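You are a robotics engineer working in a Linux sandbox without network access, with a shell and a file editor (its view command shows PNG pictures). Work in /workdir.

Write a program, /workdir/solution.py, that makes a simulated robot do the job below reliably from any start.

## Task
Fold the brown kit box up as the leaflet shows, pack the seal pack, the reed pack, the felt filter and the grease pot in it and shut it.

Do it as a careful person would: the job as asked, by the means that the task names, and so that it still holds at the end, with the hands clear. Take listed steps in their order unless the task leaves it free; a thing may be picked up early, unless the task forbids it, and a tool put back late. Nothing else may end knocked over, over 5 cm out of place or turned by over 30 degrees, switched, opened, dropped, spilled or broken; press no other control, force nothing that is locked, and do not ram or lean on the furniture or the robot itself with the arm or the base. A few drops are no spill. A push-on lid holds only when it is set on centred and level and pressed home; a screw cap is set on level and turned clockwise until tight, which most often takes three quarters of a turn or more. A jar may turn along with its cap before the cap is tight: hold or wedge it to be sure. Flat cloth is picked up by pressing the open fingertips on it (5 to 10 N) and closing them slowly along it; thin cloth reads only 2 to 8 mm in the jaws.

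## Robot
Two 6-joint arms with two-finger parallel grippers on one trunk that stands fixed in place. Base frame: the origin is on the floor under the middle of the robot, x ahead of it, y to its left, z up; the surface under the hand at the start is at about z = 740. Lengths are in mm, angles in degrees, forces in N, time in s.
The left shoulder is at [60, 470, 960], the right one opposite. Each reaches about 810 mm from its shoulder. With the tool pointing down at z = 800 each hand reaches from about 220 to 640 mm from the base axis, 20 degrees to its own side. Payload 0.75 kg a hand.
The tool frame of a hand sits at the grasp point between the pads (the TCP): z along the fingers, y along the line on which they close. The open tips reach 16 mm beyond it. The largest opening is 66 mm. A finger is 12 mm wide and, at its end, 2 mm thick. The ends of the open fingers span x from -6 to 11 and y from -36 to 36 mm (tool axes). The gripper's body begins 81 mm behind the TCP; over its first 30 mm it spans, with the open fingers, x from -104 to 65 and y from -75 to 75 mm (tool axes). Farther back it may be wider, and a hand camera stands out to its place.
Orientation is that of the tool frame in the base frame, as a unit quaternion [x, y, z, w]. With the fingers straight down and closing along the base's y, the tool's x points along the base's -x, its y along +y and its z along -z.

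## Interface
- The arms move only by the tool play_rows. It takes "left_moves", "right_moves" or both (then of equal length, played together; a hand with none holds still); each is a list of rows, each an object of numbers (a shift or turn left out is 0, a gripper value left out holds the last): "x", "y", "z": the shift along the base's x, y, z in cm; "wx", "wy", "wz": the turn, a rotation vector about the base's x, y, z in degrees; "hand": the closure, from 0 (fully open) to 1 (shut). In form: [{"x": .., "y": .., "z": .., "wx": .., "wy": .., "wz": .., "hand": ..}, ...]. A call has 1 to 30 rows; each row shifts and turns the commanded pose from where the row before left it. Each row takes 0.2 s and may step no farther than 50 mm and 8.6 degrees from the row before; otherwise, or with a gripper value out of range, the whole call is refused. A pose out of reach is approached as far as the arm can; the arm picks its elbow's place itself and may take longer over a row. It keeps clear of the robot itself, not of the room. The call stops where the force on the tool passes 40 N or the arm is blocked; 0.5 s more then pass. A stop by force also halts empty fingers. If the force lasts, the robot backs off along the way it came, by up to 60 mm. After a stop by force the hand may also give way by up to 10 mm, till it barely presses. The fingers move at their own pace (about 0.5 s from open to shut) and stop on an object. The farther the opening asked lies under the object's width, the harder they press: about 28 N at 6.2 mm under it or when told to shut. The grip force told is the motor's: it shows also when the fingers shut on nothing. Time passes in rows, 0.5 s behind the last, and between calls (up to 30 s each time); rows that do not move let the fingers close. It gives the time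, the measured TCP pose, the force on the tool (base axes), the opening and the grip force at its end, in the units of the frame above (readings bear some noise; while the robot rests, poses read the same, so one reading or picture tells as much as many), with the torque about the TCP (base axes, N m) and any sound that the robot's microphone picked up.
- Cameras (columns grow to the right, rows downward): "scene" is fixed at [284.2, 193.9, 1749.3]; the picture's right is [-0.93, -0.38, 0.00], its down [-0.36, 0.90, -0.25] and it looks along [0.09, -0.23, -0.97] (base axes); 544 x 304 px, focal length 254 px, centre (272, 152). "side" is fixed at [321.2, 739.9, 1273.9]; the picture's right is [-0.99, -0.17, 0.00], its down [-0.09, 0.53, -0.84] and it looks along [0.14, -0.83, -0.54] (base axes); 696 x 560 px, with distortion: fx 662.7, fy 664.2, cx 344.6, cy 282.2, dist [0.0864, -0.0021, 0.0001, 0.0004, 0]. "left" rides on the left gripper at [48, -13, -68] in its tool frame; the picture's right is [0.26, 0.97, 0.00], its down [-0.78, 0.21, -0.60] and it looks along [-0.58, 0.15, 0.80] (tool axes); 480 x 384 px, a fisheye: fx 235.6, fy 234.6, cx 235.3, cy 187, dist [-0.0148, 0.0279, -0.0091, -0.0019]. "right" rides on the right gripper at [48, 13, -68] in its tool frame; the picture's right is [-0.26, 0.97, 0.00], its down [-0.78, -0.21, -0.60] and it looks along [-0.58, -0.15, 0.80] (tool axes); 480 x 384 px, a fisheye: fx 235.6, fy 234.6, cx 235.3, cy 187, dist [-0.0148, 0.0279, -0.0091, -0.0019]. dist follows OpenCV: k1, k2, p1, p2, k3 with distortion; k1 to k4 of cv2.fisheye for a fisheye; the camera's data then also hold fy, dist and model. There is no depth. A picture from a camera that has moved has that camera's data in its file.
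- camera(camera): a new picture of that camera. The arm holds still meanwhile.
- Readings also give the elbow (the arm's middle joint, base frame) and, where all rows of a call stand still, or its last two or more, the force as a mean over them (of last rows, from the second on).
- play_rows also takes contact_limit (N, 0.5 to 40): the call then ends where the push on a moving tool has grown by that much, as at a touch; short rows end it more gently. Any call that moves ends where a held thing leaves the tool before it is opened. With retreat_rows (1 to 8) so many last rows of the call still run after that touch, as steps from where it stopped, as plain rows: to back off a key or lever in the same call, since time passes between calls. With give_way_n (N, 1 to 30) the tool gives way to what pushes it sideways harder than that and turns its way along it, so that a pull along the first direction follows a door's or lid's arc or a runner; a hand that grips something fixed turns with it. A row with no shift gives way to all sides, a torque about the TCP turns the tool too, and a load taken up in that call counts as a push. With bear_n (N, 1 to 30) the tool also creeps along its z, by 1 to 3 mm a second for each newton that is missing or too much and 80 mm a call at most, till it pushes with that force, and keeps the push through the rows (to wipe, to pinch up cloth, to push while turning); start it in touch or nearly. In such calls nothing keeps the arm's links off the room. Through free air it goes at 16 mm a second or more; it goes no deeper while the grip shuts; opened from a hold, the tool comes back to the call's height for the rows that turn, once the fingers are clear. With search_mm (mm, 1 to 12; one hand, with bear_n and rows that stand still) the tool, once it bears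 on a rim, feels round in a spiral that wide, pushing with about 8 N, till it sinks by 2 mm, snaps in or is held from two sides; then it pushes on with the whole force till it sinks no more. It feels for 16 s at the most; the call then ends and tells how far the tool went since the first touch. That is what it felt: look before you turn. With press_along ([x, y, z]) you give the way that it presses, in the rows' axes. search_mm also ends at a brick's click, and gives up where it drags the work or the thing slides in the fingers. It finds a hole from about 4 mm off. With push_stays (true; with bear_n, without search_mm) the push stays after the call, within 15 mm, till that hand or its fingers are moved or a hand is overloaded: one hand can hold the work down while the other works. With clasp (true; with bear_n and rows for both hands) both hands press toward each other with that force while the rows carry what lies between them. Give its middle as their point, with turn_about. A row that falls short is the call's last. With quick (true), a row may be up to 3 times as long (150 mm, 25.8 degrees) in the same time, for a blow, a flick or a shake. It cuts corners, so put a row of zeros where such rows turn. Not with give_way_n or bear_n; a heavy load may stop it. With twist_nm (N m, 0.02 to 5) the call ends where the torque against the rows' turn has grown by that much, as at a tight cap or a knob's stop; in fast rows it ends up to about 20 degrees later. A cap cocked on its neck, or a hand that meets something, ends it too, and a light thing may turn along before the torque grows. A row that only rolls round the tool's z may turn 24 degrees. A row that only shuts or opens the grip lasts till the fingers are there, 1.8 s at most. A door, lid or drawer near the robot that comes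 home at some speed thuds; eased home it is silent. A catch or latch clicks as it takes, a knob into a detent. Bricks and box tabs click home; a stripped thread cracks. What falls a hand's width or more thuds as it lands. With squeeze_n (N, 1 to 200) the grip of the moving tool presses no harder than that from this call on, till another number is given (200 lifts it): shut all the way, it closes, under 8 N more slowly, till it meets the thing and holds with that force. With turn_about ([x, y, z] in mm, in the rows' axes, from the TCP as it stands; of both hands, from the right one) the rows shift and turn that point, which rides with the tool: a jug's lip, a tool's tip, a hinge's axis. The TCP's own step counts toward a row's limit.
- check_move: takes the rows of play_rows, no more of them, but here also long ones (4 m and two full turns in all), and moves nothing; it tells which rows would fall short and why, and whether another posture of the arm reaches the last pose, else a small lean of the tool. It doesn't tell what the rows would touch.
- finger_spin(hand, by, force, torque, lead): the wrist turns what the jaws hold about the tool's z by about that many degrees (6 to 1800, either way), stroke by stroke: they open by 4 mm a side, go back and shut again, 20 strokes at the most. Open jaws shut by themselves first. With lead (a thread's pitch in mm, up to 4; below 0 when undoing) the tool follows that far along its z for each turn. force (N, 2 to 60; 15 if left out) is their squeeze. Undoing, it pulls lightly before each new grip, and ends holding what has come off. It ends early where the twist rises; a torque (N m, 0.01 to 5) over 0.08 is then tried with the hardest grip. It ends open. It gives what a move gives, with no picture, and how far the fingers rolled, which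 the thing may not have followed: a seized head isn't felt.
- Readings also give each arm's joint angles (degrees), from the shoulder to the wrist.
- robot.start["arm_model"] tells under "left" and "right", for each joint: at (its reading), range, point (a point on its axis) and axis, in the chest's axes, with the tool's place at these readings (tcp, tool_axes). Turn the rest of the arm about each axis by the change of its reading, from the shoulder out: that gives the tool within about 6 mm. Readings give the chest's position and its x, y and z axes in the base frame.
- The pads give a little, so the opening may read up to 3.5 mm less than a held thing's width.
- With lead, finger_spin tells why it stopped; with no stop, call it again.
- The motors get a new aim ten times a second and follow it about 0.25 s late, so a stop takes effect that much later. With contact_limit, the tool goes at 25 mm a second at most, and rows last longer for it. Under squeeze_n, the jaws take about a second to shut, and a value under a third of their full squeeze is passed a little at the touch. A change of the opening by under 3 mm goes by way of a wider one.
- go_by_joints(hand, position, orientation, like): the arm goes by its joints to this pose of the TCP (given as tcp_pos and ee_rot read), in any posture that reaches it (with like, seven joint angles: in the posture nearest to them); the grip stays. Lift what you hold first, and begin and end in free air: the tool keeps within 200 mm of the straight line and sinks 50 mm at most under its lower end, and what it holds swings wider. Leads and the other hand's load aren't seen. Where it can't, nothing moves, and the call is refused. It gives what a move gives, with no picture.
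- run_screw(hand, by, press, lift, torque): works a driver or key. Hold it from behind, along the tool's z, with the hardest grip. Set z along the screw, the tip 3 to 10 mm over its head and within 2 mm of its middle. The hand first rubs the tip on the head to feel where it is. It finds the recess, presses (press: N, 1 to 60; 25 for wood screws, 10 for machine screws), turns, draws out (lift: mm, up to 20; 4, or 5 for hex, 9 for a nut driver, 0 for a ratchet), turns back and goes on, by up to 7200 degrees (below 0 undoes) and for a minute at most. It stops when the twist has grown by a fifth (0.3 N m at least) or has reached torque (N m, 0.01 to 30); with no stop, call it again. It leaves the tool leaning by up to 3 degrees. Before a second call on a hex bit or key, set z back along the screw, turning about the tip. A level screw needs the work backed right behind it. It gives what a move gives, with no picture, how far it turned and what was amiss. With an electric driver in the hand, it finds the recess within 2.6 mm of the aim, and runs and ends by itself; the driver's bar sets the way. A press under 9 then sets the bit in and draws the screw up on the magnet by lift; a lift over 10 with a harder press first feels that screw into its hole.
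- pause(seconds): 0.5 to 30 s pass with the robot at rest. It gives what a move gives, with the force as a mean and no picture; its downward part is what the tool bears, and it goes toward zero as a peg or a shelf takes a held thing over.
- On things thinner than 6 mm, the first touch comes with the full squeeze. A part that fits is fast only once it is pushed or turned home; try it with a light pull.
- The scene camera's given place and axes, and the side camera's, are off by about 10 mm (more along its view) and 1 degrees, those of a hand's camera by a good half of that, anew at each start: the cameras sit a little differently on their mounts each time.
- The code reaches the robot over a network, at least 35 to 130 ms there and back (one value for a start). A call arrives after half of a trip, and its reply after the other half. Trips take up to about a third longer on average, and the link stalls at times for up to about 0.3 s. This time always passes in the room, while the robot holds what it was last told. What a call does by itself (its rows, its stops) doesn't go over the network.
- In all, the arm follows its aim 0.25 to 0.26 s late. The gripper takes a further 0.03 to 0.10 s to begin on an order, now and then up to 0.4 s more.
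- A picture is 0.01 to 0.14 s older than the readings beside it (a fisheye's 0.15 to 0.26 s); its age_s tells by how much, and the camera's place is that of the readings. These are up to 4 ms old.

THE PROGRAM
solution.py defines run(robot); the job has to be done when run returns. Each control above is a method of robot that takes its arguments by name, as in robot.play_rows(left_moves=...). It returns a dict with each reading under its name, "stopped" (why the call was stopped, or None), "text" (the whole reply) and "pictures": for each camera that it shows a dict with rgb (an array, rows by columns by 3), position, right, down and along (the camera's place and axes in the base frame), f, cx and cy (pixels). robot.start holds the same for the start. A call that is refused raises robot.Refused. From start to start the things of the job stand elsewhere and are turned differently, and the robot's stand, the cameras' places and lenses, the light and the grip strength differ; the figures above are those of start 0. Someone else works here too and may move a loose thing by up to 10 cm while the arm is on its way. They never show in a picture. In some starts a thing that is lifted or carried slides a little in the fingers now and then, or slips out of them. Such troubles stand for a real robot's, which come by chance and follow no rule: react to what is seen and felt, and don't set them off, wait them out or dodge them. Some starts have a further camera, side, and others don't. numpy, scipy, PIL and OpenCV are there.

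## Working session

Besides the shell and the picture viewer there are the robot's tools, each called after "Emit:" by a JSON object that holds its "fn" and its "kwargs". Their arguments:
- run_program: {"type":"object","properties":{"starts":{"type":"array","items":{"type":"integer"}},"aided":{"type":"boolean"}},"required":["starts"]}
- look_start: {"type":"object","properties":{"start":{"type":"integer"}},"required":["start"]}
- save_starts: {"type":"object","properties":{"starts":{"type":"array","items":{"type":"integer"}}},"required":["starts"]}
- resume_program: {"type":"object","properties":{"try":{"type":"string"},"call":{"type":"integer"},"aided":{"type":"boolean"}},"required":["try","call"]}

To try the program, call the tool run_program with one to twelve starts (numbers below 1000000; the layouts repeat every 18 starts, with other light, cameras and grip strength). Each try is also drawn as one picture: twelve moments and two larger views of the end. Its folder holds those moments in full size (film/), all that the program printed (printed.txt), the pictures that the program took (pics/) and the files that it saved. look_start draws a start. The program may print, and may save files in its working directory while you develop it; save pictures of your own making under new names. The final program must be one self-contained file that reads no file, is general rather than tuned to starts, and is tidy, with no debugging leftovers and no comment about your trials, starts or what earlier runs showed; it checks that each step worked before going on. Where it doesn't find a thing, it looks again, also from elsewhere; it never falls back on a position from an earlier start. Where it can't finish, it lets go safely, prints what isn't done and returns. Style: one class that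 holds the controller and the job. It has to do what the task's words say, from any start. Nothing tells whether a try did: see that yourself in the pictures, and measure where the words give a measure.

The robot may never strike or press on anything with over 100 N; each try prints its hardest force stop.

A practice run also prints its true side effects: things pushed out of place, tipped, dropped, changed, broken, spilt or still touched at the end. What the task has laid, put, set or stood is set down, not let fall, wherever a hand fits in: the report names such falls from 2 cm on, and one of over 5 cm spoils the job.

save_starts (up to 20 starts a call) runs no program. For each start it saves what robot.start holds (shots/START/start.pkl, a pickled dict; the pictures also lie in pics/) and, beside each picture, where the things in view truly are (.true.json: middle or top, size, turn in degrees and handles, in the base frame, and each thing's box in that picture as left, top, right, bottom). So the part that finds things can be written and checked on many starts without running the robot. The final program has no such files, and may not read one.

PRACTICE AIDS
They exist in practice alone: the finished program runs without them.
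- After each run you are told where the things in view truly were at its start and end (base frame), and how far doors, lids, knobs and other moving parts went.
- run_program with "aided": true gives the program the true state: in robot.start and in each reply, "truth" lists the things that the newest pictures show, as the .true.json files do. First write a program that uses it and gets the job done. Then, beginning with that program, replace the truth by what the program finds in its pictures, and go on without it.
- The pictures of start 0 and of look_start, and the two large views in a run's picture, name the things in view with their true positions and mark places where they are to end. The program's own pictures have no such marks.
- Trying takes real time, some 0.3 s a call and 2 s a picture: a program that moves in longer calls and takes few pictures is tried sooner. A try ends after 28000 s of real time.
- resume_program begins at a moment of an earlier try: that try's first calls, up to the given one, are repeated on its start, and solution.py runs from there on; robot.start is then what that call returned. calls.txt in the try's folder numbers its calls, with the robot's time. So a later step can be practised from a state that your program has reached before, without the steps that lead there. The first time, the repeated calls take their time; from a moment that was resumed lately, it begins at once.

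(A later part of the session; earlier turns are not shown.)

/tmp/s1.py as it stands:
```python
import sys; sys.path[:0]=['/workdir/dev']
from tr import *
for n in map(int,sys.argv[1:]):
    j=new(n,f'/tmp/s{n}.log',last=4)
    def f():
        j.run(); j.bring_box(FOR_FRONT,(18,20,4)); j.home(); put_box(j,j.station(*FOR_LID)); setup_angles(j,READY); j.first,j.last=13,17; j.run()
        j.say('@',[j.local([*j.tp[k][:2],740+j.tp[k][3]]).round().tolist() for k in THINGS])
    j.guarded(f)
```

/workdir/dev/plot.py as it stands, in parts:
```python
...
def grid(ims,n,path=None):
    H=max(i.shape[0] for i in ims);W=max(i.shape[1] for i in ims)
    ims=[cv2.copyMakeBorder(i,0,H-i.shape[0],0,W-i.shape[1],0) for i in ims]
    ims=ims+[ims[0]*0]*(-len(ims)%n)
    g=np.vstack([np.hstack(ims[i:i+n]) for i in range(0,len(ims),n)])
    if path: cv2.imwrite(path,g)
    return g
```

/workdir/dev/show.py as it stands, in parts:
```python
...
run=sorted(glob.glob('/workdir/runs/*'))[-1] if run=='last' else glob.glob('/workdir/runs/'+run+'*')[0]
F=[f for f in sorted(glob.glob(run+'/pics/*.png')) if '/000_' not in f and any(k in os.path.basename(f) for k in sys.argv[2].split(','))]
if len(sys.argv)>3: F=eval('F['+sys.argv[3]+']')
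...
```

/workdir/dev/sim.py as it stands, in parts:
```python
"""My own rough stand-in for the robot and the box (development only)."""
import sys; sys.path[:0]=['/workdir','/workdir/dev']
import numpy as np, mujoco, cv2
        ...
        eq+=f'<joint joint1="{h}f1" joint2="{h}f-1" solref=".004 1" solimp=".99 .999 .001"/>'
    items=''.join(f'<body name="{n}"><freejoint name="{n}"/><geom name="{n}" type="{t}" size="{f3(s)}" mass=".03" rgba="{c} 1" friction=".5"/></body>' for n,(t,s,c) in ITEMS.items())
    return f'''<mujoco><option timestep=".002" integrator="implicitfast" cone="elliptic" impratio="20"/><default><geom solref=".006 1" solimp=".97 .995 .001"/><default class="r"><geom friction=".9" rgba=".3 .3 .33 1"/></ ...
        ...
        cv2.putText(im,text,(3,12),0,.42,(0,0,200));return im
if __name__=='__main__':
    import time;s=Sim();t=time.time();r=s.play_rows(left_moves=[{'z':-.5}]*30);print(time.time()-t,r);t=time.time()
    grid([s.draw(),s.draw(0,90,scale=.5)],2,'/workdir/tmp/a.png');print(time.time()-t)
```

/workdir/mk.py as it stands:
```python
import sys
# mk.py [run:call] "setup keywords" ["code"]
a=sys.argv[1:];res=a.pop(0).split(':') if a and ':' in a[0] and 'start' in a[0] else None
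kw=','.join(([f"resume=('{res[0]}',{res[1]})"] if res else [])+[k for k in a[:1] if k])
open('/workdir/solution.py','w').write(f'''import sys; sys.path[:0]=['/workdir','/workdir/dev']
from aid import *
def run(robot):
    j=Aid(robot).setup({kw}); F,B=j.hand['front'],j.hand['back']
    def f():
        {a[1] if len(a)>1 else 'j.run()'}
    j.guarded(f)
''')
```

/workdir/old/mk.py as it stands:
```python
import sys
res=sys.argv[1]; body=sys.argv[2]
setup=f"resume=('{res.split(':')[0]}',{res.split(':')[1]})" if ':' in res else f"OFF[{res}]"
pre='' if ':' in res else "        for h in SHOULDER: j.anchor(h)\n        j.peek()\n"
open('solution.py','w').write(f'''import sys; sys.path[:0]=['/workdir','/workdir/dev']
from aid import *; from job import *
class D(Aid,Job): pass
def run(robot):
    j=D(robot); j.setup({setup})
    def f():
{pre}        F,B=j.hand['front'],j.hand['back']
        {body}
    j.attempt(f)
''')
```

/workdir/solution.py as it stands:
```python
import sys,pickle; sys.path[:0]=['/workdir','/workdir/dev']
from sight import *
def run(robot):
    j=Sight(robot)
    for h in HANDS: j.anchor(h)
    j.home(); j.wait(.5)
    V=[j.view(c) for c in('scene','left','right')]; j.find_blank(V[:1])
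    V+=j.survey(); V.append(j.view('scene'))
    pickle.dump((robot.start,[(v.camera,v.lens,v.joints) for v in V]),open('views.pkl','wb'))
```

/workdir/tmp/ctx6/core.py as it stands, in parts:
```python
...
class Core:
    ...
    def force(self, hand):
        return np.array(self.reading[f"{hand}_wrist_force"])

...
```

```bash
cd /workdir && sed -i 's/rgba="{c} 1" friction=".5"/rgba="{c} 1" condim="4" friction=".5 .004"/' dev/sim.py && (python3 /tmp/s1.py 0 1 2 3 4 5 6 7 8 & python3 /tmp/s1.py 9 10 11 12 13 14 15 16 17; wait); for n in $(seq 0 17); do echo "== $n"; grep -E 'PRINT Tr|PRINT W|!!|CRASH|Error|^@  box.*side|^@ \[' /tmp/s$n.log | cut -c1-150 | sed 's/\.0//g' | head -8; done
```

```text
== 0
@  box [449.7  32.3 -11.8] {'near side': 88}
@  box [417.   53.4  -0.7] {'far side': 88}
@ [[28, -26, 13], [-40, -26, 12], [-40, 37, 13], [21, 37, 14]]
== 1
@  box [396.9 -39.6 -22.4] {'far side': 88}
@  box [447.4 -48.8  -1. ] {'near side': 88}
@ [[-28, -26, 13], [41, -28, 12], [40, 37, 13], [-21, 37, 14]]
== 2
@  box [422.5 136.6  15.4] {'far side': 88}
@  box [449.  -48.1  -1. ] {'near side': 88}
@ [[-28, -27, 13], [40, -25, 12], [40, 37, 13], [-20, 38, 14]]
== 3
@  box [423.4 -60.3  18. ] {'far side': 88}
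@  box [446.8 -50.8   0.8] {'near side': 88}
@ [[-28, -26, 13], [40, -26, 12], [40, 37, 13], [-20, 37, 14]]
== 4
@  box [445.9 -83.9  -6.6] {'far side': 88}
@  box [446.  -51.    0.4] {'near side': 88}
@ [[-28, -25, 13], [41, -26, 12], [40, 37, 13], [-21, 37, 14]]
== 5
@  box [410.2 -27.5 -20.7] {'far side': 88}
@  box [447.3 -48.5  -1. ] {'near side': 88}
@ [[-28, -26, 13], [40, -25, 12], [40, 37, 13], [-20, 37, 14]]
== 6
@  box [436.7  16.5  -8.7] {'near side': 88}
@  box [418.4 -54.6  -0.2] {'far side': 88}
@ [[-28, -25, 13], [40, -26, 12], [40, 37, 13], [-21, 37, 14]]
== 7
@  box [436.  -74.6  10.6] {'near side': 88}
@  box [417.4 -54.2   0.4] {'far side': 88}
@ [[-28, -27, 13], [40, -25, 12], [40, 37, 13], [-20, 37, 14]]
== 8
@  box [450.6 -10.5  -5.5] {'near side': 88}
@  box [419.4 -56.2  -1.1] {'far side': 88}
@ [[-29, -26, 13], [41, -24, 12], [40, 37, 13], [-20, 37, 14]]
== 9
@  box [458.3 -41.2  -3.9] {'near side': 88}
@  box [419.3 -56.3  -1. ] {'far side': 88}
@ [[-28, -27, 13], [40, -26, 12], [40, 37, 13], [-20, 37, 14]]
== 10
@  box [427.9 -29.6  24.3] {'far side': 88}
@  box [446.9 -50.7   0.8] {'near side': 88}
@ [[-28, -26, 13], [40, -25, 12], [40, 37, 13], [-20, 37, 14]]
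== 11
@  box [432.7 -35.9  -4.6] {'far side': 88}
@  box [447.  -48.4  -1.1] {'near side': 88}
@ PRINT Trying to pack the grease pot: the grease pot is not between the fingers
  !! HIT travel:588 {'right rail/lid flap': 4}
@ PRINT Trying to pack the grease pot: the right arm cannot reach
  !! J5 travel:588 right 1
@ PRINT Trying to pack the grease pot: the right arm cannot reach
  !! J5 travel:588 right 1
== 12
@  box [408.1 -28.4   9.2] {'far side': 88}
@  box [447.2  48.8   1. ] {'near side': 88}
@ [[28, -27, 13], [-41, -26, 12], [-40, 37, 13], [21, 37, 14]]
== 13
@  box [421.2 -20.7  10.2] {'far side': 88}
@  box [447.1 -50.7   0.7] {'near side': 88}
@ [[-28, -26, 13], [40, -26, 12], [40, 37, 13], [-20, 37, 14]]
== 14
@  box [462.4 -44.    0. ] {'near side': 88}
@  box [419.3 -56.3  -1.1] {'far side': 88}
@ [[-28, -25, 13], [40, -26, 12], [40, 37, 13], [-20, 37, 14]]
== 15
@  box [470.5  69.8   1.9] {'near side': 88}
@  box [419.3  56.3   1.1] {'far side': 88}
@ [[28, -27, 13], [-40, -26, 12], [-40, 37, 13], [20, 37, 14]]
== 16
@  box [491.3 -48.5   9.6] {'near side': 88}
@  box [419.2 -56.1  -1.1] {'far side': 88}
@ [[-27, -27, 13], [41, -27, 12], [40, 37, 13], [-20, 37, 14]]
== 17
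@  box [490.4  46.6 -12.2] {'near side': 88}
@  box [419.3 -55.9  -1.1] {'far side': 88}
@ [[-28, -27, 13], [40, -26, 12], [40, 37, 13], [-20, 37, 14]]
```

```bash
cd /workdir && python3 mk.py ""
```

```text
(no output)
```

Emit:
{"fn": "run_program", "kwargs": {"starts": [12,3,9], "aided": true}}

```text
start 12: the program ran to its end; ended at 1257 s after 542 calls; force stops 0; side effects: none; picture: runs/051_start12/film.png
truly, at the start (base frame, mm): brown kit box middle [409.0, -28.0, 741.0], turned -171.0 degrees; seal pack middle [495.0, 354.0, 750.0], turned -125.0 degrees; brown kit box inside top [409.0, -30.0, 743.0], turned -171.0 degrees; reed pack middle [653.0, 356.0, 749.0], turned -38.0 degrees; felt filter middle [459.0, -431.0, 750.0], turned 19.0 degrees; grease pot middle [387.0, -447.0, 750.0], turned -8.0 degrees; brown kit box inner wall middle [383.0, 137.0, 741.0], turned to -0.0 degrees (shut 90.0, open 0.0); brown kit box wall top middle [388.0, 108.0, 741.0], turned to -0.0 degrees (shut 90.0, open 0.0); brown kit box front wall middle [392.0, 79.0, 741.0], turned to -0.0 degrees (shut 90.0, open 0.0); brown kit box right front ear middle [276.0, 59.0, 741.0], turned to -0.0 degrees (shut 90.0, open 0.0); brown kit box right back ear middle [309.0, -153.0, 741.0], turned to 0.0 degrees (shut 90.0, open 0.0); brown kit box right side middle [292.0, -47.0, 741.0], turned to 0.0 degrees (shut 90.0, open 0.0); brown kit box left front ear middle [509.0, 96.0, 741.0], turned to -0.0 degrees (shut 90.0, open 0.0); brown kit box right lid wing middle [337.0, -257.0, 741.0], turned to 0.0 degrees (shut 90.0, open 0.0); brown kit box back wall middle [426.0, -135.0, 741.0], turned to -0.0 degrees (shut 90.0, open 0.0); brown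 kit box lid middle [442.0, -237.0, 741.0], turned to 0.0 degrees (shut 90.0, open 0.0)
truly, at the end (base frame, mm): brown kit box middle [427.0, 68.0, 741.0], turned 180.0 degrees; seal pack middle [454.0, 92.0, 753.0], turned 90.0 degrees; brown kit box inside top [427.0, 66.0, 743.0], turned 180.0 degrees; reed pack middle [388.0, 93.0, 752.0], turned 90.0 degrees; felt filter middle [382.0, 26.0, 753.0], turned -70.0 degrees; grease pot middle [448.0, 31.0, 753.0], turned -102.0 degrees; brown kit box wall top middle [427.0, 146.0, 795.0], turned to 90.3 degrees (shut 90.0, open 0.0); brown kit box right front ear middle [364.0, 146.0, 768.0], turned to 89.6 degrees (shut 90.0, open 0.0); brown kit box front wall middle [427.0, 150.0, 768.0], turned to 89.5 degrees (shut 90.0, open 0.0); brown kit box inner wall middle [427.0, 143.0, 768.0], turned to 89.0 degrees (shut 90.0, open 0.0); brown kit box lid flap middle [427.0, 139.0, 766.0], turned to 87.4 degrees (shut 90.0, open 0.0); brown kit box left front ear middle [489.0, 146.0, 768.0], turned to 89.6 degrees (shut 90.0, open 0.0)
truly, parts that move: brown kit box inner wall turns from 90 (shut) to 0 (open) degrees: -0 at the start, -0 to 106.2 on the way, 89 at the end; brown kit box wall top turns from 90 (shut) to 0 (open) degrees: -0 at the start, -0 to 97.7 on the way, 90.3 at the end; brown kit box front wall turns from 90 (shut) to 0 (open) degrees: -0 at the start, -0.1 to 90.5 on the way, 89.5 at the end; brown kit box right front ear turns from 90 (shut) to 0 (open) degrees: -0 at the start, -49.4 to 144.1 on the way, 89.6 at the end; brown kit box right back ear turns from 90 (shut) to 0 (open) degrees: 0 at the start, -49.4 to 146 on the way, 89.6 at the end; brown kit box right side turns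 from 90 (shut) to 0 (open) degrees: 0 at the start, 0 to 152.1 on the way, 89.5 at the end; brown kit box left front ear turns from 90 (shut) to 0 (open) degrees: -0 at the start, -64.2 to 145.1 on the way, 89.6 at the end; brown kit box right lid wing turns from 90 (shut) to 0 (open) degrees: 0 at the start, 0 to 152.5 on the way, 88.7 at the end

start 3: the program ran to its end; ended at 1774 s after 790 calls; force stops 4, the hardest at 40 N; side effects: none; picture: runs/051_start3/film.png
truly, at the start (base frame, mm): brown kit box middle [424.0, -60.0, 741.0], turned 18.0 degrees; seal pack middle [586.0, 332.0, 750.0], turned 160.0 degrees; brown kit box inside top [424.0, -58.0, 743.0], turned 18.0 degrees; reed pack middle [347.0, 329.0, 749.0], turned 14.0 degrees; felt filter middle [335.0, -308.0, 750.0], turned 102.0 degrees; grease pot middle [501.0, -331.0, 750.0], turned -69.0 degrees; brown kit box lid middle [359.0, 141.0, 741.0], turned to -0.0 degrees (shut 90.0, open 0.0); brown kit box left lid wing middle [256.0, 111.0, 741.0], turned to 0.0 degrees (shut 90.0, open 0.0); brown kit box lid flap middle [329.0, 235.0, 741.0], turned to 0.0 degrees (shut 90.0, open 0.0); brown kit box back wall middle [391.0, 43.0, 741.0], turned to -0.0 degrees (shut 90.0, open 0.0); brown kit box right lid wing middle [460.0, 177.0, 741.0], turned to 0.0 degrees (shut 90.0, open 0.0); brown kit box left back ear middle [279.0, 6.0, 741.0], turned to 0.0 degrees (shut 90.0, open 0.0); brown kit box left side middle [312.0, -96.0, 741.0], turned to 0.0 degrees (shut 90.0, open 0.0); brown kit box left front ear middle [345.0, -199.0, 741.0], turned to -0.0 degrees (shut 90.0, open 0.0); brown kit box right back ear middle [503.0, 79.0, 741.0], turned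 to 0.0 degrees (shut 90.0, open 0.0); brown kit box front wall middle [457.0, -163.0, 741.0], turned to -0.0 degrees (shut 90.0, open 0.0)
truly, at the end (base frame, mm): brown kit box middle [431.0, -72.0, 741.0], turned -2.0 degrees; seal pack middle [400.0, -92.0, 753.0], turned -92.0 degrees; brown kit box inside top [431.0, -70.0, 743.0], turned -2.0 degrees; reed pack middle [472.0, -67.0, 774.0], turned -92.0 degrees; felt filter middle [475.0, -34.0, 753.0], turned -172.0 degrees; grease pot middle [414.0, -35.0, 753.0], turned 12.0 degrees; brown kit box wall top middle [428.0, -150.0, 794.0], turned to 90.7 degrees (shut 90.0, open 0.0); brown kit box left front ear middle [366.0, -148.0, 768.0], turned to 89.6 degrees (shut 90.0, open 0.0); brown kit box front wall middle [428.0, -154.0, 768.0], turned to 89.5 degrees (shut 90.0, open 0.0); brown kit box inner wall middle [429.0, -146.0, 768.0], turned to 88.6 degrees (shut 90.0, open 0.0); brown kit box right front ear middle [491.0, -152.0, 768.0], turned to 89.6 degrees (shut 90.0, open 0.0)
truly, parts that move: brown kit box lid turns from 90 (shut) to 0 (open) degrees: -0 at the start, -0.9 to 80.2 on the way, 48.3 at the end; brown kit box left lid wing turns from 90 (shut) to 0 (open) degrees: 0 at the start, 0 to 155.1 on the way, 87.8 at the end; brown kit box lid flap turns from 90 (shut) to 0 (open) degrees: 0 at the start, 0 to 127.5 on the way, 68.8 at the end; brown kit box back wall turns from 90 (shut) to 0 (open) degrees: -0 at the start, -0.1 to 90.5 on the way, 51.3 at the end; brown kit box right lid wing turns from 90 (shut) to 0 (open) degrees: 0 at the start, 0 to 155 on the way, 89.3 at the end; brown kit box left back ear turns from 90 (shut) to 0 (open) degrees: 0 at the start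, -59.5 to 148.4 on the way, 88.5 at the end; brown kit box left side turns from 90 (shut) to 0 (open) degrees: 0 at the start, 0 to 155 on the way, 89.4 at the end; brown kit box left front ear turns from 90 (shut) to 0 (open) degrees: -0 at the start, -59.6 to 143.3 on the way, 89.6 at the end

start 9: the program ran to its end; ended at 1254 s after 545 calls; force stops 1, the hardest at 40 N; side effects: none; picture: runs/051_start9/film.png
truly, at the start (base frame, mm): brown kit box middle [457.0, -41.0, 741.0], turned -4.0 degrees; seal pack middle [570.0, 359.0, 750.0], turned 47.0 degrees; brown kit box inside top [457.0, -39.0, 743.0], turned -4.0 degrees; reed pack middle [418.0, 416.0, 749.0], turned -150.0 degrees; felt filter middle [558.0, -342.0, 750.0], turned 20.0 degrees; grease pot middle [337.0, -329.0, 750.0], turned 101.0 degrees; brown kit box left lid wing middle [364.0, 180.0, 741.0], turned to 0.0 degrees (shut 90.0, open 0.0); brown kit box left back ear middle [346.0, 74.0, 741.0], turned to 0.0 degrees (shut 90.0, open 0.0); brown kit box left front ear middle [332.0, -141.0, 741.0], turned to -0.0 degrees (shut 90.0, open 0.0); brown kit box lid middle [471.0, 170.0, 741.0], turned to 0.0 degrees (shut 90.0, open 0.0); brown kit box left side middle [339.0, -33.0, 741.0], turned to 0.0 degrees (shut 90.0, open 0.0); brown kit box wall top middle [448.0, -179.0, 741.0], turned to -0.0 degrees (shut 90.0, open 0.0); brown kit box front wall middle [450.0, -149.0, 741.0], turned to -0.0 degrees (shut 90.0, open 0.0); brown kit box inner wall middle [446.0, -208.0, 741.0], turned to -0.0 degrees (shut 90.0, open 0.0); brown kit box back wall middle [464.0, 67.0, 741.0], turned to -0.0 degrees (shut 90.0, open 0.0); brown kit box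 lid flap middle [477.0, 268.0, 741.0], turned to 0.0 degrees (shut 90.0, open 0.0)
truly, at the end (base frame, mm): brown kit box middle [434.0, -65.0, 741.0], turned -1.0 degrees; seal pack middle [405.0, -86.0, 753.0], turned 89.0 degrees; brown kit box inside top [434.0, -63.0, 743.0], turned -1.0 degrees; reed pack middle [474.0, -90.0, 752.0], turned -91.0 degrees; felt filter middle [475.0, -27.0, 753.0], turned 115.0 degrees; grease pot middle [414.0, -27.0, 753.0], turned -175.0 degrees; brown kit box wall top middle [432.0, -144.0, 794.0], turned to 91.8 degrees (shut 90.0, open 0.0); brown kit box left front ear middle [370.0, -142.0, 768.0], turned to 89.6 degrees (shut 90.0, open 0.0); brown kit box front wall middle [432.0, -147.0, 768.0], turned to 89.5 degrees (shut 90.0, open 0.0); brown kit box inner wall middle [432.0, -140.0, 768.0], turned to 87.4 degrees (shut 90.0, open 0.0); brown kit box lid flap middle [432.0, -135.0, 771.0], turned to 86.9 degrees (shut 90.0, open 0.0); brown kit box right front ear middle [494.0, -145.0, 768.0], turned to 89.6 degrees (shut 90.0, open 0.0)
truly, parts that move: brown kit box left lid wing turns from 90 (shut) to 0 (open) degrees: 0 at the start, 0 to 154.9 on the way, 89.3 at the end; brown kit box left back ear turns from 90 (shut) to 0 (open) degrees: 0 at the start, -46.5 to 148.4 on the way, 89.5 at the end; brown kit box left front ear turns from 90 (shut) to 0 (open) degrees: -0 at the start, -46.6 to 142 on the way, 89.6 at the end; brown kit box lid turns from 90 (shut) to 0 (open) degrees: 0 at the start, -0.9 to 92.8 on the way, 92.8 at the end; brown kit box left side turns from 90 (shut) to 0 (open) degrees: 0 at the start, 0 to 151.3 on the way, 89.6 at the end; brown kit box wall top turns from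 90 (shut) to 0 (open) degrees: -0 at the start, -0 to 97 on the way, 91.8 at the end; brown kit box front wall turns from 90 (shut) to 0 (open) degrees: -0 at the start, -0.3 to 90.5 on the way, 89.5 at the end; brown kit box inner wall turns from 90 (shut) to 0 (open) degrees: -0 at the start, -0 to 110.7 on the way, 87.4 at the end
```

```bash
cd /workdir; grep -v '^#' runs/051_start3/log.txt | cut -c1-170 | sed 's/  */ /g' | head -150
```

```text
@0 #0 0s find the flat box
@ cal [430.1 -55.1 18.5] [6.1 4.9 0.5]
 thing 70 seal pack [588. 339.5 -20. ] [2. 7.5 0. ] [10. 0.]
 thing 70 reed pack [347.5 335. 14. ] [0.5 6. 0. ] [9. 0.]
 thing 70 felt filter [ 343. -305. 8.] [ 8. 3. 86.] [10. 0.]
 thing 70 grease pot [ 509.5 -326.5 11. ] [ 8.5 4.5 80. ] [10. 0.]
@1 #70 123s make room on the bench
 thing 74 reed pack [349. 333. 15.] [2. 4. 1.] [9. 0.]
 thing 77 reed pack [348. 332.5 15. ] [1. 3.5 1. ] [9. 0.]
 > jump 88 look_for:1034 reed pack [347. 329. 14. 9. 0.] [329. 367. 14. 9. 0.]
 thing 88 reed pack [329.5 371. 14. ] [0.5 4. 0. ] [9. 0.]
 thing 94 felt filter [ 342. -305.5 -47. ] [ 7. 2.5 31. ] [10. 0.]
 thing 97 felt filter [ 341.5 -305.5 60. ] [ 6.5 2.5 -42. ] [10. 0.]
 > jump 108 look_for:1034 felt filter [ 335. -308. 102. 10. 0.] [ 339. -338. 102. 10. 0.]
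 thing 108 felt filter [ 346. -335. 24.] [ 7. 3. -78.] [10. 0.]
@2 #108 180s fold up one side
 range right [ 37.6 32.6 113.1 56.3 35. 50.1] [ 37.9 33.3 114.6 57.5 35.6 51.3]
 ** ['stopped in row 5 (right hand): the force on the tool passed its limit at 40 N (the readings are from after the stop); the commanded pose is now the measured one']
@ at fold_side:865 fold_up:836 prise:825 engage:819 go:547 move:544 play:529 # 117
@ PRINT Trying to fold up one side: a move was stopped: stopped in row 5 (right hand): the force on the tool passed its limit at 40 N (the readings are from after the sto
@ box [429. -55. 18.] [5.5 5.2 0.5]
@2 #129 217s fold up one side
 range right [ 37.7 32.6 113.2 56.4 34.9 50.1] [ 38.1 33.2 114.7 57.7 35.5 51.3]
 ** ['stopped in row 5 (left hand): the force on the tool passed its limit at 40 N (the readings are from after the stop); the commanded pose is now the measured one']
@ at fold_side:865 fold_up:836 prise:825 engage:819 go:547 move:544 play:529 # 138
@ PRINT Trying to fold up one side: a move was stopped: stopped in row 5 (left hand): the force on the tool passed its limit at 40 N (the readings are from after the stop
@ box [430. -54. 19.] [4.8 5. 0.6]
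@2 #150 253s fold up one side
 range right [ 37.7 32.7 113. 56.2 35. 50.3] [ 38. 33.4 114.5 57.4 35.6 51.4]
 ** ['stopped in row 5 (right hand): the force on the tool passed its limit at 40 N (the readings are from after the stop); the commanded pose is now the measured one']
@ at fold_side:865 fold_up:840 engage:819 go:547 move:544 play:529 # 163
@ PRINT Trying to fold up one side: a move was stopped: stopped in row 5 (right hand): the force on the tool passed its limit at 40 N (the readings are from after the sto
@ box [432. -52. 19.] [5.4 4.8 0.3]
@2 #175 298s fold up one side
@ box [434. -51. 20.] [4.6 4.6 0.5] near side 94/92 near front ear 1/-32
@3 #198 367s fold up the other side
 > jump 209 look_at_box:727 brown kit box [429. -56. 19. 1. 0.] [414. -60. 0. 2. 0.]
@ box [420. -56. 1.] [5.6 4.4 0.6] near front ear 1/-32 near back ear 2/-32
@ box [418. -56. 0.] [4.9 4.8 0.2] far side 96/nan far front ear 1/-37 near front ear 1/-32 near back ear 3/-32
@4 #232 461s turn in the far front ear
 > jump 243 look_at_box:727 brown kit box [413. -61. 0. 1. 0.] [431. -57. 0. 2. 0.]
@ box [436. -52. 1.] [5.3 5.2 0.5] far front ear 1/-37 near front ear 0/-32 near back ear 3/-32
@ box [437. -52. 1.] [5.6 4.6 0.5] far front ear 85/86 near front ear -0/-32 near back ear 4/-32
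@5 #262 539s turn in the near front ear
@ box [437. -52. 1.] [5.5 4.6 0.5] near front ear 85/86 near back ear 4/-32
@6 #281 593s roll the front wall in
 ** ['heard: click, click']
@ box [436. -53. 1.] [4.4 4.2 0.6] front wall 89/90 wall top 83/80 inner wall 96/99 near back ear 4/-32
@7 #314 662s turn in the far back ear
@ box [431. -63. -0.] [5.2 4. 0.8] near back ear 4/-32
@ box [431. -63. 0.] [4.8 4.4 0.4] far back ear 85/nan near back ear 4/-32
@8 #348 741s turn in the near back ear
@ box [430. -62. 1.] [5.1 4. 0.2] near back ear 85/89
@9 #366 795s fold the far wing
@ box [431. -62. 1.] [4.5 4.2 0.4] far wing 96/93
@10 #392 869s fold the near wing
 range left [ -48.6 25.8 120.5 -15.4 17.4 -124.8] [ -47.8 26.3 121.5 -15.2 18. -123.9]
 ** ['stopped in row 5 (left hand): the force on the tool passed its limit at 40 N (the readings are from after the stop); the commanded pose is now the measured one']
@ at fold_wing:949 fold_up:836 prise:825 engage:819 go:547 move:544 play:529 # 402
@ PRINT Trying to fold the near wing: a move was stopped: stopped in row 5 (left hand): the force on the tool passed its limit at 40 N (the readings are from after the st
@ box [430. -62. 1.] [5.4 4.6 0.5]
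@10 #416 911s fold the near wing
@ box [431. -62. 1.] [5. 4.9 0.3] near wing 93/93
@11 #442 985s fold the flap
@ box [431. -62. 1.] [5.1 4.7 0.3] flap 69/69
@12 #472 1050s raise the back wall
@ box [432. -63. 2.] [4.8 4. 0.5] wall top 83/90 inner wall 96/89 back wall 40/40 lid -0/0
@13 #498 1140s pack the seal pack
 > jump 512 look_at_box:727 brown kit box [427. -67. 1. 1. 0.] [371. -4. -91. 1. 0.]
@ box [378. -0. -90.] [6.7 3.5 1.1]
 thing 519 seal pack [586. 340. -20.] [0. 8. 0.] [10. 0.]
 thing 522 seal pack [586. 340. -20.] [0. 8. 0.] [10. 0.]
 > jump 527 check_unmoved:753 seal pack [586. 332. 160. 10. 0.] [351. 25. 180. 79. 1.]
 thing 535 seal pack [354. 30. 1.] [6. 4. 1.] [13. 0.]
@14 #535 1210s pack the reed pack
 thing 538 reed pack [329.5 371. 15. ] [0.5 4. 1. ] [9. 0.]
 thing 541 reed pack [330. 371. 14.] [1. 4. 0.] [9. 0.]
 > jump 547 check_unmoved:753 reed pack [329. 367. 14. 9. 0.] [347. -42. 0. 74. 1.]
 thing 555 reed pack [366.5 -39.5 -1. ] [6.5 3.5 0. ] [12. 0.]
@15 #555 1240s pack the felt filter
 thing 562 felt filter [ 346.5 -335. 24. ] [ 7.5 3. -78. ] [10. 0.]
 thing 565 felt filter [ 346. -335. 3.] [ 7. 3. 81.] [10. 0.]
 > jump 570 check_unmoved:753 felt filter [ 339. -338. 102. 10. 0.] [413. -46. 100. 80. 0.]
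 > jump 578 look_for:1034 reed pack [360. -43. -1. 12. 0.] [378. -45. 178. 34. 90.]
 thing 578 felt filter NONE [13. 0.]
 thing 582 felt filter NONE [13. 0.]
 thing 585 felt filter [414. -42.5 -22. ] [ 6. 4.5 58. ] [13. 0.]
@16 #585 1287s pack the grease pot
 thing 589 grease pot [ 509.5 -326. -1. ] [ 8.5 5. 68. ] [10. 0.]
 thing 592 grease pot [ 510. -326. -15.] [ 9. 5. 54.] [10. 0.]
 > jump 597 check_unmoved:753 grease pot [ 501. -331. -69. 10. 0.] [411. 14. -75. 81. 4.]
 thing 605 grease pot [412.5 18. -4. ] [ 6.5 4. 71. ] [13. 0.]
@17 #605 1315s shut the lid
 > jump 618 look_at_box:727 brown kit box [371. -6. -91. 1. 0.] [425. -68. -1. 1. 0.]
 > jump 618 look_at_box:727 seal pack [348. 25. 180. 13. 0.] [394. -90. -91. 13. 0.]
 > jump 618 look_at_box:727 reed pack [378. -46. 179. 34. 90.] [465. -61. -91. 34. 90.]
 > jump 618 look_at_box:727 felt filter [408. -48. 100. 13. 0.] [ 468. -31. -171. 13. 0.]
 > jump 618 look_at_box:727 grease pot [406. 14. -75. 13. 0.] [407. -33. 13. 13. 0.]
@ box [429. -64. -1.] [4.3 4.1 0. ]
@ box [434. -71. -1.] [5.8 3.8 0.9] wall top 83/90 back wall 50/nan lid 49/48 flap 73/69
@ at shut:1021 check_fold:762 # 646
@ PRINT Trying to shut the lid: the back wall stands at 50 degrees
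@ box [433. -71. -1.] [5.3 4.1 0.9] wall top 83/90
@17 #651 1426s shut the lid
@ box [436. -72. -1.] [4.6 4.2 0.6] wall top 83/90 inner wall 96/89 back wall 49/51 lid 50/48 flap 68/69
@ at shut:1021 check_fold:762 # 677
@ PRINT Trying to shut the lid: the back wall stands at 49 degrees
@ box [435. -72. -1.] [4.4 4.4 0.5] wall top 83/90 inner wall 96/89
@17 #682 1506s shut the lid
@ box [437. -71. -2.] [5.2 4.8 0.3] wall top 83/90 inner wall 96/89 back wall 50/51 lid 49/48 flap 68/69
@ at shut:1021 check_fold:762 # 708
@ PRINT Trying to shut the lid: the back wall stands at 50 degrees
@ box [437. -72. -2.] [5. 4.1 0.1] wall top 83/90 inner wall 96/89
@17 #713 1586s shut the lid
@ box [439. -71. -2.] [4.7 3.9 1.1] wall top 83/90 inner wall 96/89 back wall 50/51 lid 50/48 flap 71/69
@ at shut:1021 check_fold:762 # 739
@ PRINT Trying to shut the lid: the back wall stands at 50 degrees
@ box [439. -71. -2.] [4.7 3.7 0.9] wall top 83/90 inner wall 96/89
@17 #744 1666s shut the lid
@ box [434. -68. -1.] [4.8 3.3 0.8]
@ box [436. -68. -2.] [5.4 4.1 0.4] wall top 83/91 inner wall 96/89 back wall 50/51 lid 50/48 flap 72/69
@ at shut:1021 check_fold:762 # 784
@ PRINT Trying to shut the lid: the back wall stands at 50 degrees
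@ box [436. -68. -2.] [5.1 4.1 0.1] wall top 83/91 inner wall 96/89
@99 #789 1769s take the hands away
@ PRINT Not done: shut the lid
@ end 790 1774.2 54
```

View /workdir/runs/051_start12/film.png

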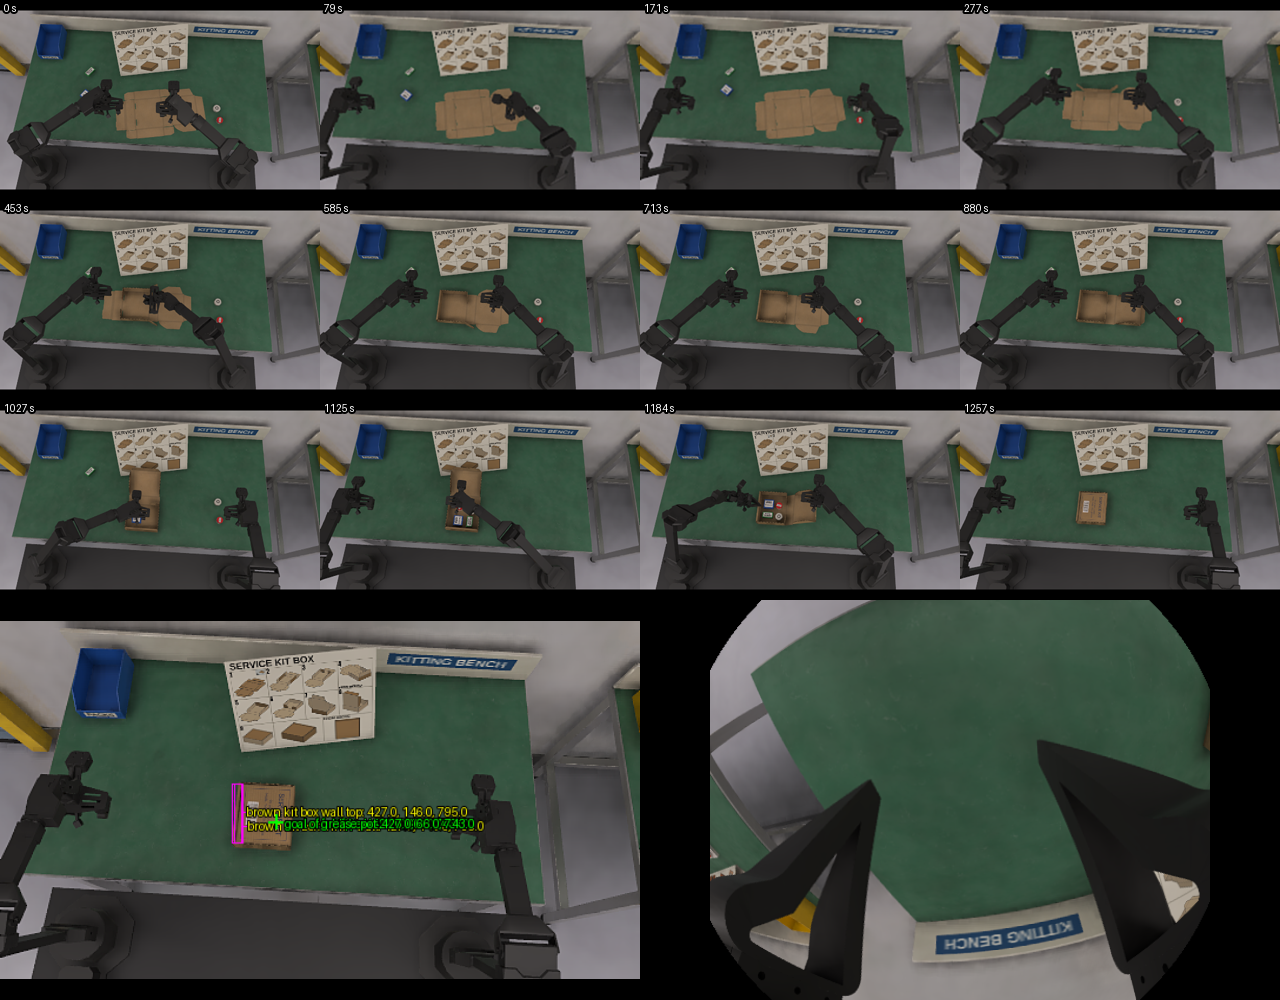

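```bash
cd /workdir && for s in 12 3 9; do stat -c '%w %y %n' runs/051_start$s/log.txt runs/051_start$s/film.png runs/051_start$s/pics/000_left.png | cut -c12-19,47-55,72-; done; cat > S <<'E'
#!/bin/bash
# S run start [pattern]
grep -v '^#' /workdir/runs/$1_start$2/log.txt | grep -E "${3:-.}" | sed 's/  */ /g; s/\. /  /g; s/\.\]/]/g; s/  */ /g; s/stopped in row.*(\(.*\) hand): the force.*/FORCE \1/' | cut -c1-${4:-150}
E
chmod +x S; ./S 051 9 '^@|\*\*|NONE|!!'; ./S 051 12 'PRINT|\*\*|NONE|!!|wing|lid |flap|cal'; du -sh runs/051_start9
```

```text
05:17:12 05:44:53 runs/051_start12/log.txt
05:45:40 00:00:00 runs/051_start12/film.png
05:17:12 00:00:00 runs/051_start12/pics/000_left.png
05:17:13 05:58:32 runs/051_start3/log.txt
05:59:27 00:00:00 runs/051_start3/film.png
05:17:13 00:00:00 runs/051_start3/pics/000_left.png
05:17:13 05:45:23 runs/051_start9/log.txt
05:46:09 00:00:00 runs/051_start9/film.png
05:17:12 00:00:00 runs/051_start9/pics/000_left.png
@0 #0 0s find the flat box
@ cal [452.1 -40.2 -3.6] [-4.9 0.8 0.4]
@1 #70 122s make room on the bench
@2 #88 151s fold up one side
 ** ['FORCE right
@ at fold_side:865 fold_up:836 prise:826 go:547 move:544 play:529 # 98
@ PRINT Trying to fold up one side: a move was stopped: FORCE right
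@ box [455 -42 -4] [-4.3 -0.1 0 ]
@2 #108 189s fold up one side
@ box [457 -43 -5] [-5 0.3 0.5] near side 89/90 near front ear 2/-24 near back ear 1/-24
@3 #129 254s fold up the other side
@ box [421 -56 -1] [-4.6 0.6 -0 ] near front ear 3/-24 near back ear 2/-24
@ box [421 -57 -1] [-5.4 0.4 -0.4] far side 95/nan far front ear 1/-36 near front ear 4/-24 near back ear 2/-24
@4 #163 346s turn in the far front ear
@ box [421 -57 -1] [-4.8 0.3 -0.3] far front ear 85/87 near front ear 3/-24 near back ear 2/-24
@5 #179 397s turn in the near front ear
@ box [421 -57 -1] [-4.8 0.2 -0.2] near front ear 85/85 near back ear 3/-24
@6 #195 447s roll the front wall in
 ** ['heard: click, click']
@ box [420 -61 -1] [-5.2 -0.6 -0.1] front wall 89/90 wall top 83/81 inner wall 96/98 near back ear 2/-24
@7 #234 529s turn in the far back ear
@ box [431 -64 0] [-5 -0.5 0.1] near back ear 2/-24
@ box [430 -63 2] [-4.3 0.2 -0.1] far back ear 85/nan near back ear 3/-23
@8 #268 608s turn in the near back ear
@ box [429 -62 2] [-4.9 0.5 0.4] near back ear 85/89
@9 #287 662s fold the far wing
@ box [430 -62 3] [-4.2 0.4 -0.2] far wing 96/95
@10 #313 734s fold the near wing
 !! J5 engage:818 left 15
 !! J5 engage:819 left 15
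 !! J5 prise:826 left 16
 !! J5 engage:818 left 15
 !! J5 engage:819 left 15
 !! J5 fold_up:841 left 16
@ box [432 -62 3] [-4.1 -0.6 0.6] near wing 94/93
@11 #339 807s fold the flap
@ box [432 -62 2] [-4.5 0.5 0.5] flap 69/69
@12 #377 890s raise the back wall
@ box [433 -63 3] [-4.3 0.1 0.6] wall top 83/91 inner wall 96/88 back wall 41/42 lid -0/0
@13 #403 979s pack the seal pack
@ box [379 1 -89] [-3.8 0.5 -0.1] wall top 83/90 inner wall 96/89
@14 #440 1046s pack the reed pack
@15 #460 1076s pack the felt filter
@16 #483 1113s pack the grease pot
@17 #503 1143s shut the lid
@ box [428 -64 -1] [-5.2 0.1 0.2]
@ box [429 -65 -1] [-5.2 -0 -0.2] wall top 83/92 inner wall 96/87 back wall 87/88 lid 92/93 flap 87/87
@99 #544 1248s take the hands away
@ PRINT The box is folded, packed and shut.
@ end 545 1254.4 33
@ cal [406.8 -30.9 9.1] [-2.2 -2.9 0.1]
 ** ['heard: click, click']
@9 #278 639s fold the far wing
@ box [432 63 -1] [-3.5 -2.4 -0.2] far wing 94/90
@10 #304 713s fold the near wing
@ box [432 64 -1] [-4.1 -3.2 0 ] near wing 90/91
@11 #334 796s fold the flap
@ box [433 64 -1] [-3.4 -2.9 0.1] flap 65/65
@ box [434 64 -1] [-2.9 -2.4 0.1] wall top 83/91 inner wall 96/88 back wall 40/40 lid -0/0
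@ box [423 66 0] [-4.3 -2.5 0.1] wall top 83/90 back wall 91/nan lid 92/93 flap 88/87
@ PRINT The box is folded, packed and shut.
86M	runs/051_start9
```

```bash
cd /workdir && grep -E '^#(11[2-7]|13[5-8]|16[0-3]|18[0-9]|39[7-9]|40[0-2]) ' runs/051_start3/log.txt | sed 's/  */ /g; s/\. / /g'; grep -B4 'stopped in' runs/051_start9/log.txt | grep -v '^@'| sed 's/  */ /g; s/\. / /g' | cut -c1-120
```

```text
#113 hold:770 B [-2 -2 5.] e [-1.7 -1.6 -0 ] f [-1 1 22.] g0.0
#114 travel:588 F [-121 -39 89.] e [ 0.9 -0.4 -0.7] f [-8 -3 3.] g65.8
#115 travel:590 F [-123 -38 29.] e [-0.6 1 -1.4] f [2 1 3.] g65.8
#116 engage:818 F [-123 -37 8.] e [-1.1 1.6 2.5] f [-13 -8 18.] g66.0
#117 engage:819 F [-122 -36 6.] e [0 0 0.] f [-1 -1 1.] g66.0
#135 travel:588 F [-121 -39 91.] e [ 0.8 -0.5 0.7] f [3 0 4.] g66.0
#136 travel:590 F [-123 -38 30.] e [-1.1 0.1 -0.5] f [1 0 3.] g66.0
#137 engage:818 F [-122 -38 7.] e [-0.3 0.9 2.1] f [-10 -8 17.] g66.0
#138 engage:819 F [-113 -37 7.] e [0 0 0.] f [-3 -0 1.] g65.8
#160 prise:826 F [-105 -37 27.] e [ 1.1 1.8 -3 ] f [-15 1 -7.] g66.0
#161 prise:828 F [-120 -38 30.] e [ 1.5 0.4 -1.1] f [ 8 2 -6.] g66.0
#162 engage:818 F [-122 -38 7.] e [0.2 0.3 2.1] f [-10 -5 15.] g66.0
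#163 engage:819 F [-118 -37 7.] e [0 0 0.] f [ 2 2 -1.] g65.8
#180 hold:770 B [ 0 -1 5.] e [ 0.3 -1.2 -0 ] f [ 0 -1 21.] g0.0
#181 travel:588 F [-121 -39 91.] e [ 1.1 -0.3 0.7] f [ 2 -0 4.] g66.0
#182 travel:590 F [-123 -39 30.] e [-0.9 0.1 0.4] f [ 2 -1 4.] g66.0
#183 engage:818 F [-121 -38 7.] e [0.6 0.4 2.4] f [-9 -6 11.] g66.0
#184 engage:819 F [-112 -37 7.] e [0.2 2 1.7] f [-23 -5 13.] g66.0
#185 prise:826 F [-103 -37 32.] e [3.8 1.5 2 ] f [-15 -0 -4.] g66.0
#186 prise:828 F [-121 -40 31.] e [ 1.2 -1.3 -0.5] f [ 8 3 -6.] g66.0
#187 engage:818 F [-121 -38 7.] e [0.7 0.2 2.2] f [-10 -7 14.] g66.0
#188 engage:819 F [-109 -38 7.] e [3.2 0.8 2.4] f [-19 -5 12.] g66.0
#189 fold_up:841 F [-26 -36 32.] e [-2.7 2.2 5.8] f [-24 -5 20.] g66.0
#398 hold:770 F [ 12 182 6.] e [ 2 -0.1 1.5] f [ -8 -11 22.] g0.0
#399 travel:588 B [-109 222 88.] e [ 0.1 -0.2 -1.8] f [-5 7 2.] g66.0
#400 travel:590 B [-110 222 30.] e [-1.1 -0.2 -0.5] f [ 2 -1 4.] g66.0
#401 engage:818 B [-111 222 6.] e [-1.3 -0.3 1 ] f [-1 3 16.] g66.0
#402 engage:819 B [-107 221 5.] e [0 0 0.] f [ 2 -1 2.] g65.8
#96 engage:818 B [-124 38 7.] e [-1.9 -0.7 2.5] f [-4 6 8.] g66.1
#97 engage:819 B [-112 38 7.] e [-0.2 -0.7 2.2] f [-23 9 10.] g66.1
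 range left [-50.6 38.3 94.3 -48.7 23.4 -95.7] [-50.1 41.1 95.1 -44.1 26.2 -90.9]
#98 prise:826 B [-110 37 13.] e [0 0 0.] f [ 1 -1 1.] g65.5
 ** ['stopped in row 16 (right hand): the force on the tool passed its limit at 40 N (the readings are from after the st
```

```bash
cd /workdir && for s in 12 9 3; do echo == $s; awk '/^@[0-9]/{st=$1} /engage:81[89]|prise:826/&&/^#/{print st,$0}' runs/051_start$s/log.txt | sed 's/  */ /g; s/\. / /g; s/\.\]/]/g; s/ g6.*//; s/engage:818/dn/; s/engage:819/in/; s/prise:826/UP/; s/#[0-9]* //; s/ [FB] \[[^]]*\]//' | awk '{if($2=="dn")printf "\n%s",$0; else {$1="";printf "%s",$0}}' | grep -v '^@[23] ' ; done
```

```text
== 12

@6 dn e [-0.7 1.5 -0.2] f [2 1 8] in e [ 0.1 1.9 -0.4] f [ -7 -17 7] UP e [2.1 4.4 2.8] f [ -3 -13 -0]
@9 dn e [ 1.8 0.7 -0.4] f [-15 7 6] in e [-0.4 2.1 0.3] f [21 -3 0] UP e [-1.4 3 -2 ] f [28 -6 -2]
@9 dn e [ 3.2 1.5 -0.9] f [-5 3 4] in e [-2.1 2.2 0.2] f [21 -3 1]
@10 dn e [0.8 1.8 0.3] f [ 0 3 11] in e [1.7 2 0.3] f [-21 6 6] UP e [17.3 3.8 6 ] f [-2 1 -7]
@10 dn e [-1 3.5 0 ] f [ 0 0 10] in e [ 2.1 1.8 -0.1] f [-22 10 10] UP e [ 4 1.6 -0.1] f [-11 2 -9]
@10 dn e [-3.2 5.6 -0.5] f [-4 7 14] in e [3.7 1.8 0.5] f [-16 8 4]
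@11 dn e [-0.5 4.4 -0.1] f [ 3 -0 4] in e [-0.2 -2.9 2.1] f [-6 10 8] UP e [ -4.1 -13.8 3 ] f [-0 -0 -6]
@11 dn e [-0.5 3.9 -0.7] f [ 2 -1 4] in e [ -4 -10.2 3.6] f [-6 4 4] UP e [ -2.9 -12.8 2 ] f [-2 1 -6]
@11 dn e [ 0.6 4.2 -1.2] f [ 4 -1 3] in e [ 0.6 -1.3 -1 ] f [-11 15 6] UP e [ -3.1 -13.1 3.6] f [-0 1 -7]
@11 dn e [ 0.2 4 -0.3] f [ 1 -0 4] in e [ 0.6 -1.4 0.2] f [-6 13 4] UP e [ 1.7 -3.2 1.8] f [ 2 9 -6]
@11 dn e [-0.5 3 -0.6] f [ 3 -1 2] in e [ 0.1 -2.4 1.1] f [-5 9 2]
== 9

@6 dn e [ 0.3 -3 -1 ] f [ 1 -1 6] in e [ 0.4 1.1 -0.8] f [ -9 -15 5] UP e [ 1.5 -2.8 -3.4] f [ -2 -13 -2]
@9 dn e [ 2.2 -0 0.9] f [ 6 -1 10] in e [-1.1 3.1 0.7] f [21 -3 -0] UP e [-0.4 4.4 -2.1] f [25 -4 -3]
@9 dn e [ 2.9 -0 1.3] f [-3 1 4] in e [-0.9 2 1.9] f [14 -1 2]
@10 dn e [-3.1 -0.1 1 ] f [-6 6 18] in e [ 0.8 -0.9 0.9] f [-19 8 11] UP e [ 2.5 -0.8 0.8] f [-13 1 -6]
@10 dn e [-2.8 2.6 1.2] f [-1 3 18] in e [ 1.7 -1.7 1.3] f [-9 5 5]
@11 dn e [-3.2 2.6 -0.7] f [-0 1 16] in e [ 0 1.2 -0.2] f [-7 16 7] UP e [ -2.8 -15.2 4 ] f [-2 1 -5]
@11 dn e [-2.6 2.5 -0.6] f [-2 3 14] in e [ 1.8 1.1 -0.4] f [-9 19 10] UP e [ -2.9 -14.6 2.7] f [ 0 0 -6]
@11 dn e [-2.3 1.8 -0.9] f [ 4 -1 12] in e [ 0.3 0.6 -0.5] f [-8 17 6] UP e [ -3.7 -14.5 3.4] f [-1 1 -6]
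@11 dn e [-3.4 2.3 -0.5] f [-6 2 11] in e [ 1 0.3 -0.3] f [-7 19 9] UP e [-1.4 -6.6 0.8] f [-0 7 -5]
@11 dn e [-2.1 1.1 -0.8] f [ 0 1 14] in e [-2.4 -5.8 -0.5] f [-7 7 6]
== 3

@6 dn e [-0.2 -1 0.6] f [ 2 1 19] in e [ 0.6 -1.4 0.5] f [-10 -19 18] UP e [ 1.3 -1.8 -1.6] f [ -2 -16 -0]
@9 dn e [-2 0.1 0.2] f [-13 6 9] in e [0.6 1 0.8] f [18 -1 -1] UP e [-0.1 1.1 0.1] f [27 -6 -2]
@9 dn e [ 3.6 -1.6 1.1] f [ 3 -2 3] in e [-0.5 0.5 0.4] f [19 -2 2]
@10 dn e [-1.3 -0.3 1 ] f [-1 3 16] in e [0 0 0] f [ 2 -1 2]
@10 dn e [-0.9 -1.2 0.7] f [-0 2 11] in e [ 0.9 -0.9 -0 ] f [-20 8 9] UP e [-0.1 -0.9 -3.6] f [-14 1 -8]
@10 dn e [-0.1 -0.4 0.7] f [2 1 9] in e [ 1.8 -1.1 0.2] f [-14 7 7]
@11 dn e [ 0.2 -1.1 -1 ] f [ 4 -0 12] in e [ 0.7 -0.8 -1.1] f [-10 20 10] UP e [ -3.3 -16.8 2.2] f [-1 1 -6]
@11 dn e [-0.5 -0.7 -0.9] f [ 1 -0 6] in e [ 1 -0.9 -0.8] f [-10 19 8] UP e [ 1.4 -1.7 -1.1] f [-3 14 -3]
@11 dn e [-0.6 -1.5 -0.6] f [ 0 -0 6] in e [-0.9 -3.5 -0.6] f [-10 14 5]
```

```bash
cd /workdir && cat > dev/pic.py <<'E'
"""pic.py run start width call [call...]: the pictures taken at (or just after) these calls"""
import sys,glob; sys.path[:0]=['/workdir/dev']
from plot import *
def pics(run,start):
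    d=f'/workdir/runs/{run}_start{start}';C=[int(l.split()[0]) for l in open(d+'/calls.txt') if 'camera' in l]
    F=[f for f in sorted(glob.glob(d+'/pics/*.png')) if '/000_' not in f];return dict(zip(C[::-1],F[::-1]))
if __name__=='__main__':
    run,start,W=sys.argv[1:4];W=int(W);ims=[]
    for c in sys.argv[4:]:
        if ':' in c: start,c=c.split(':')
        P=pics(run,start);n=min(k for k in P if k>=int(c));im=cv2.imread(P[n]);im=cv2.resize(im,(W,int(W*im.shape[0]/im.shape[1])),interpolation=cv2.INTER_AREA if W<im.shape[1] else cv2.INTER_CUBIC)
        cv2.putText(im,f'{start}:{n} '+P[n].split('/')[-1][:-4],(3,14),0,.5,(0,255,255));ims.append(im)
    grid(ims,min(len(ims),1600//W),'/workdir/tmp/a.png')
E
ls runs/051_start3/pics/*.png | wc -l; grep -c camera runs/051_start3/calls.txt; python3 dev/pic.py 051 3 400 528 548 555 571 578 582 598 605 644 645 9:543 9:544
```

```text
173
169
```

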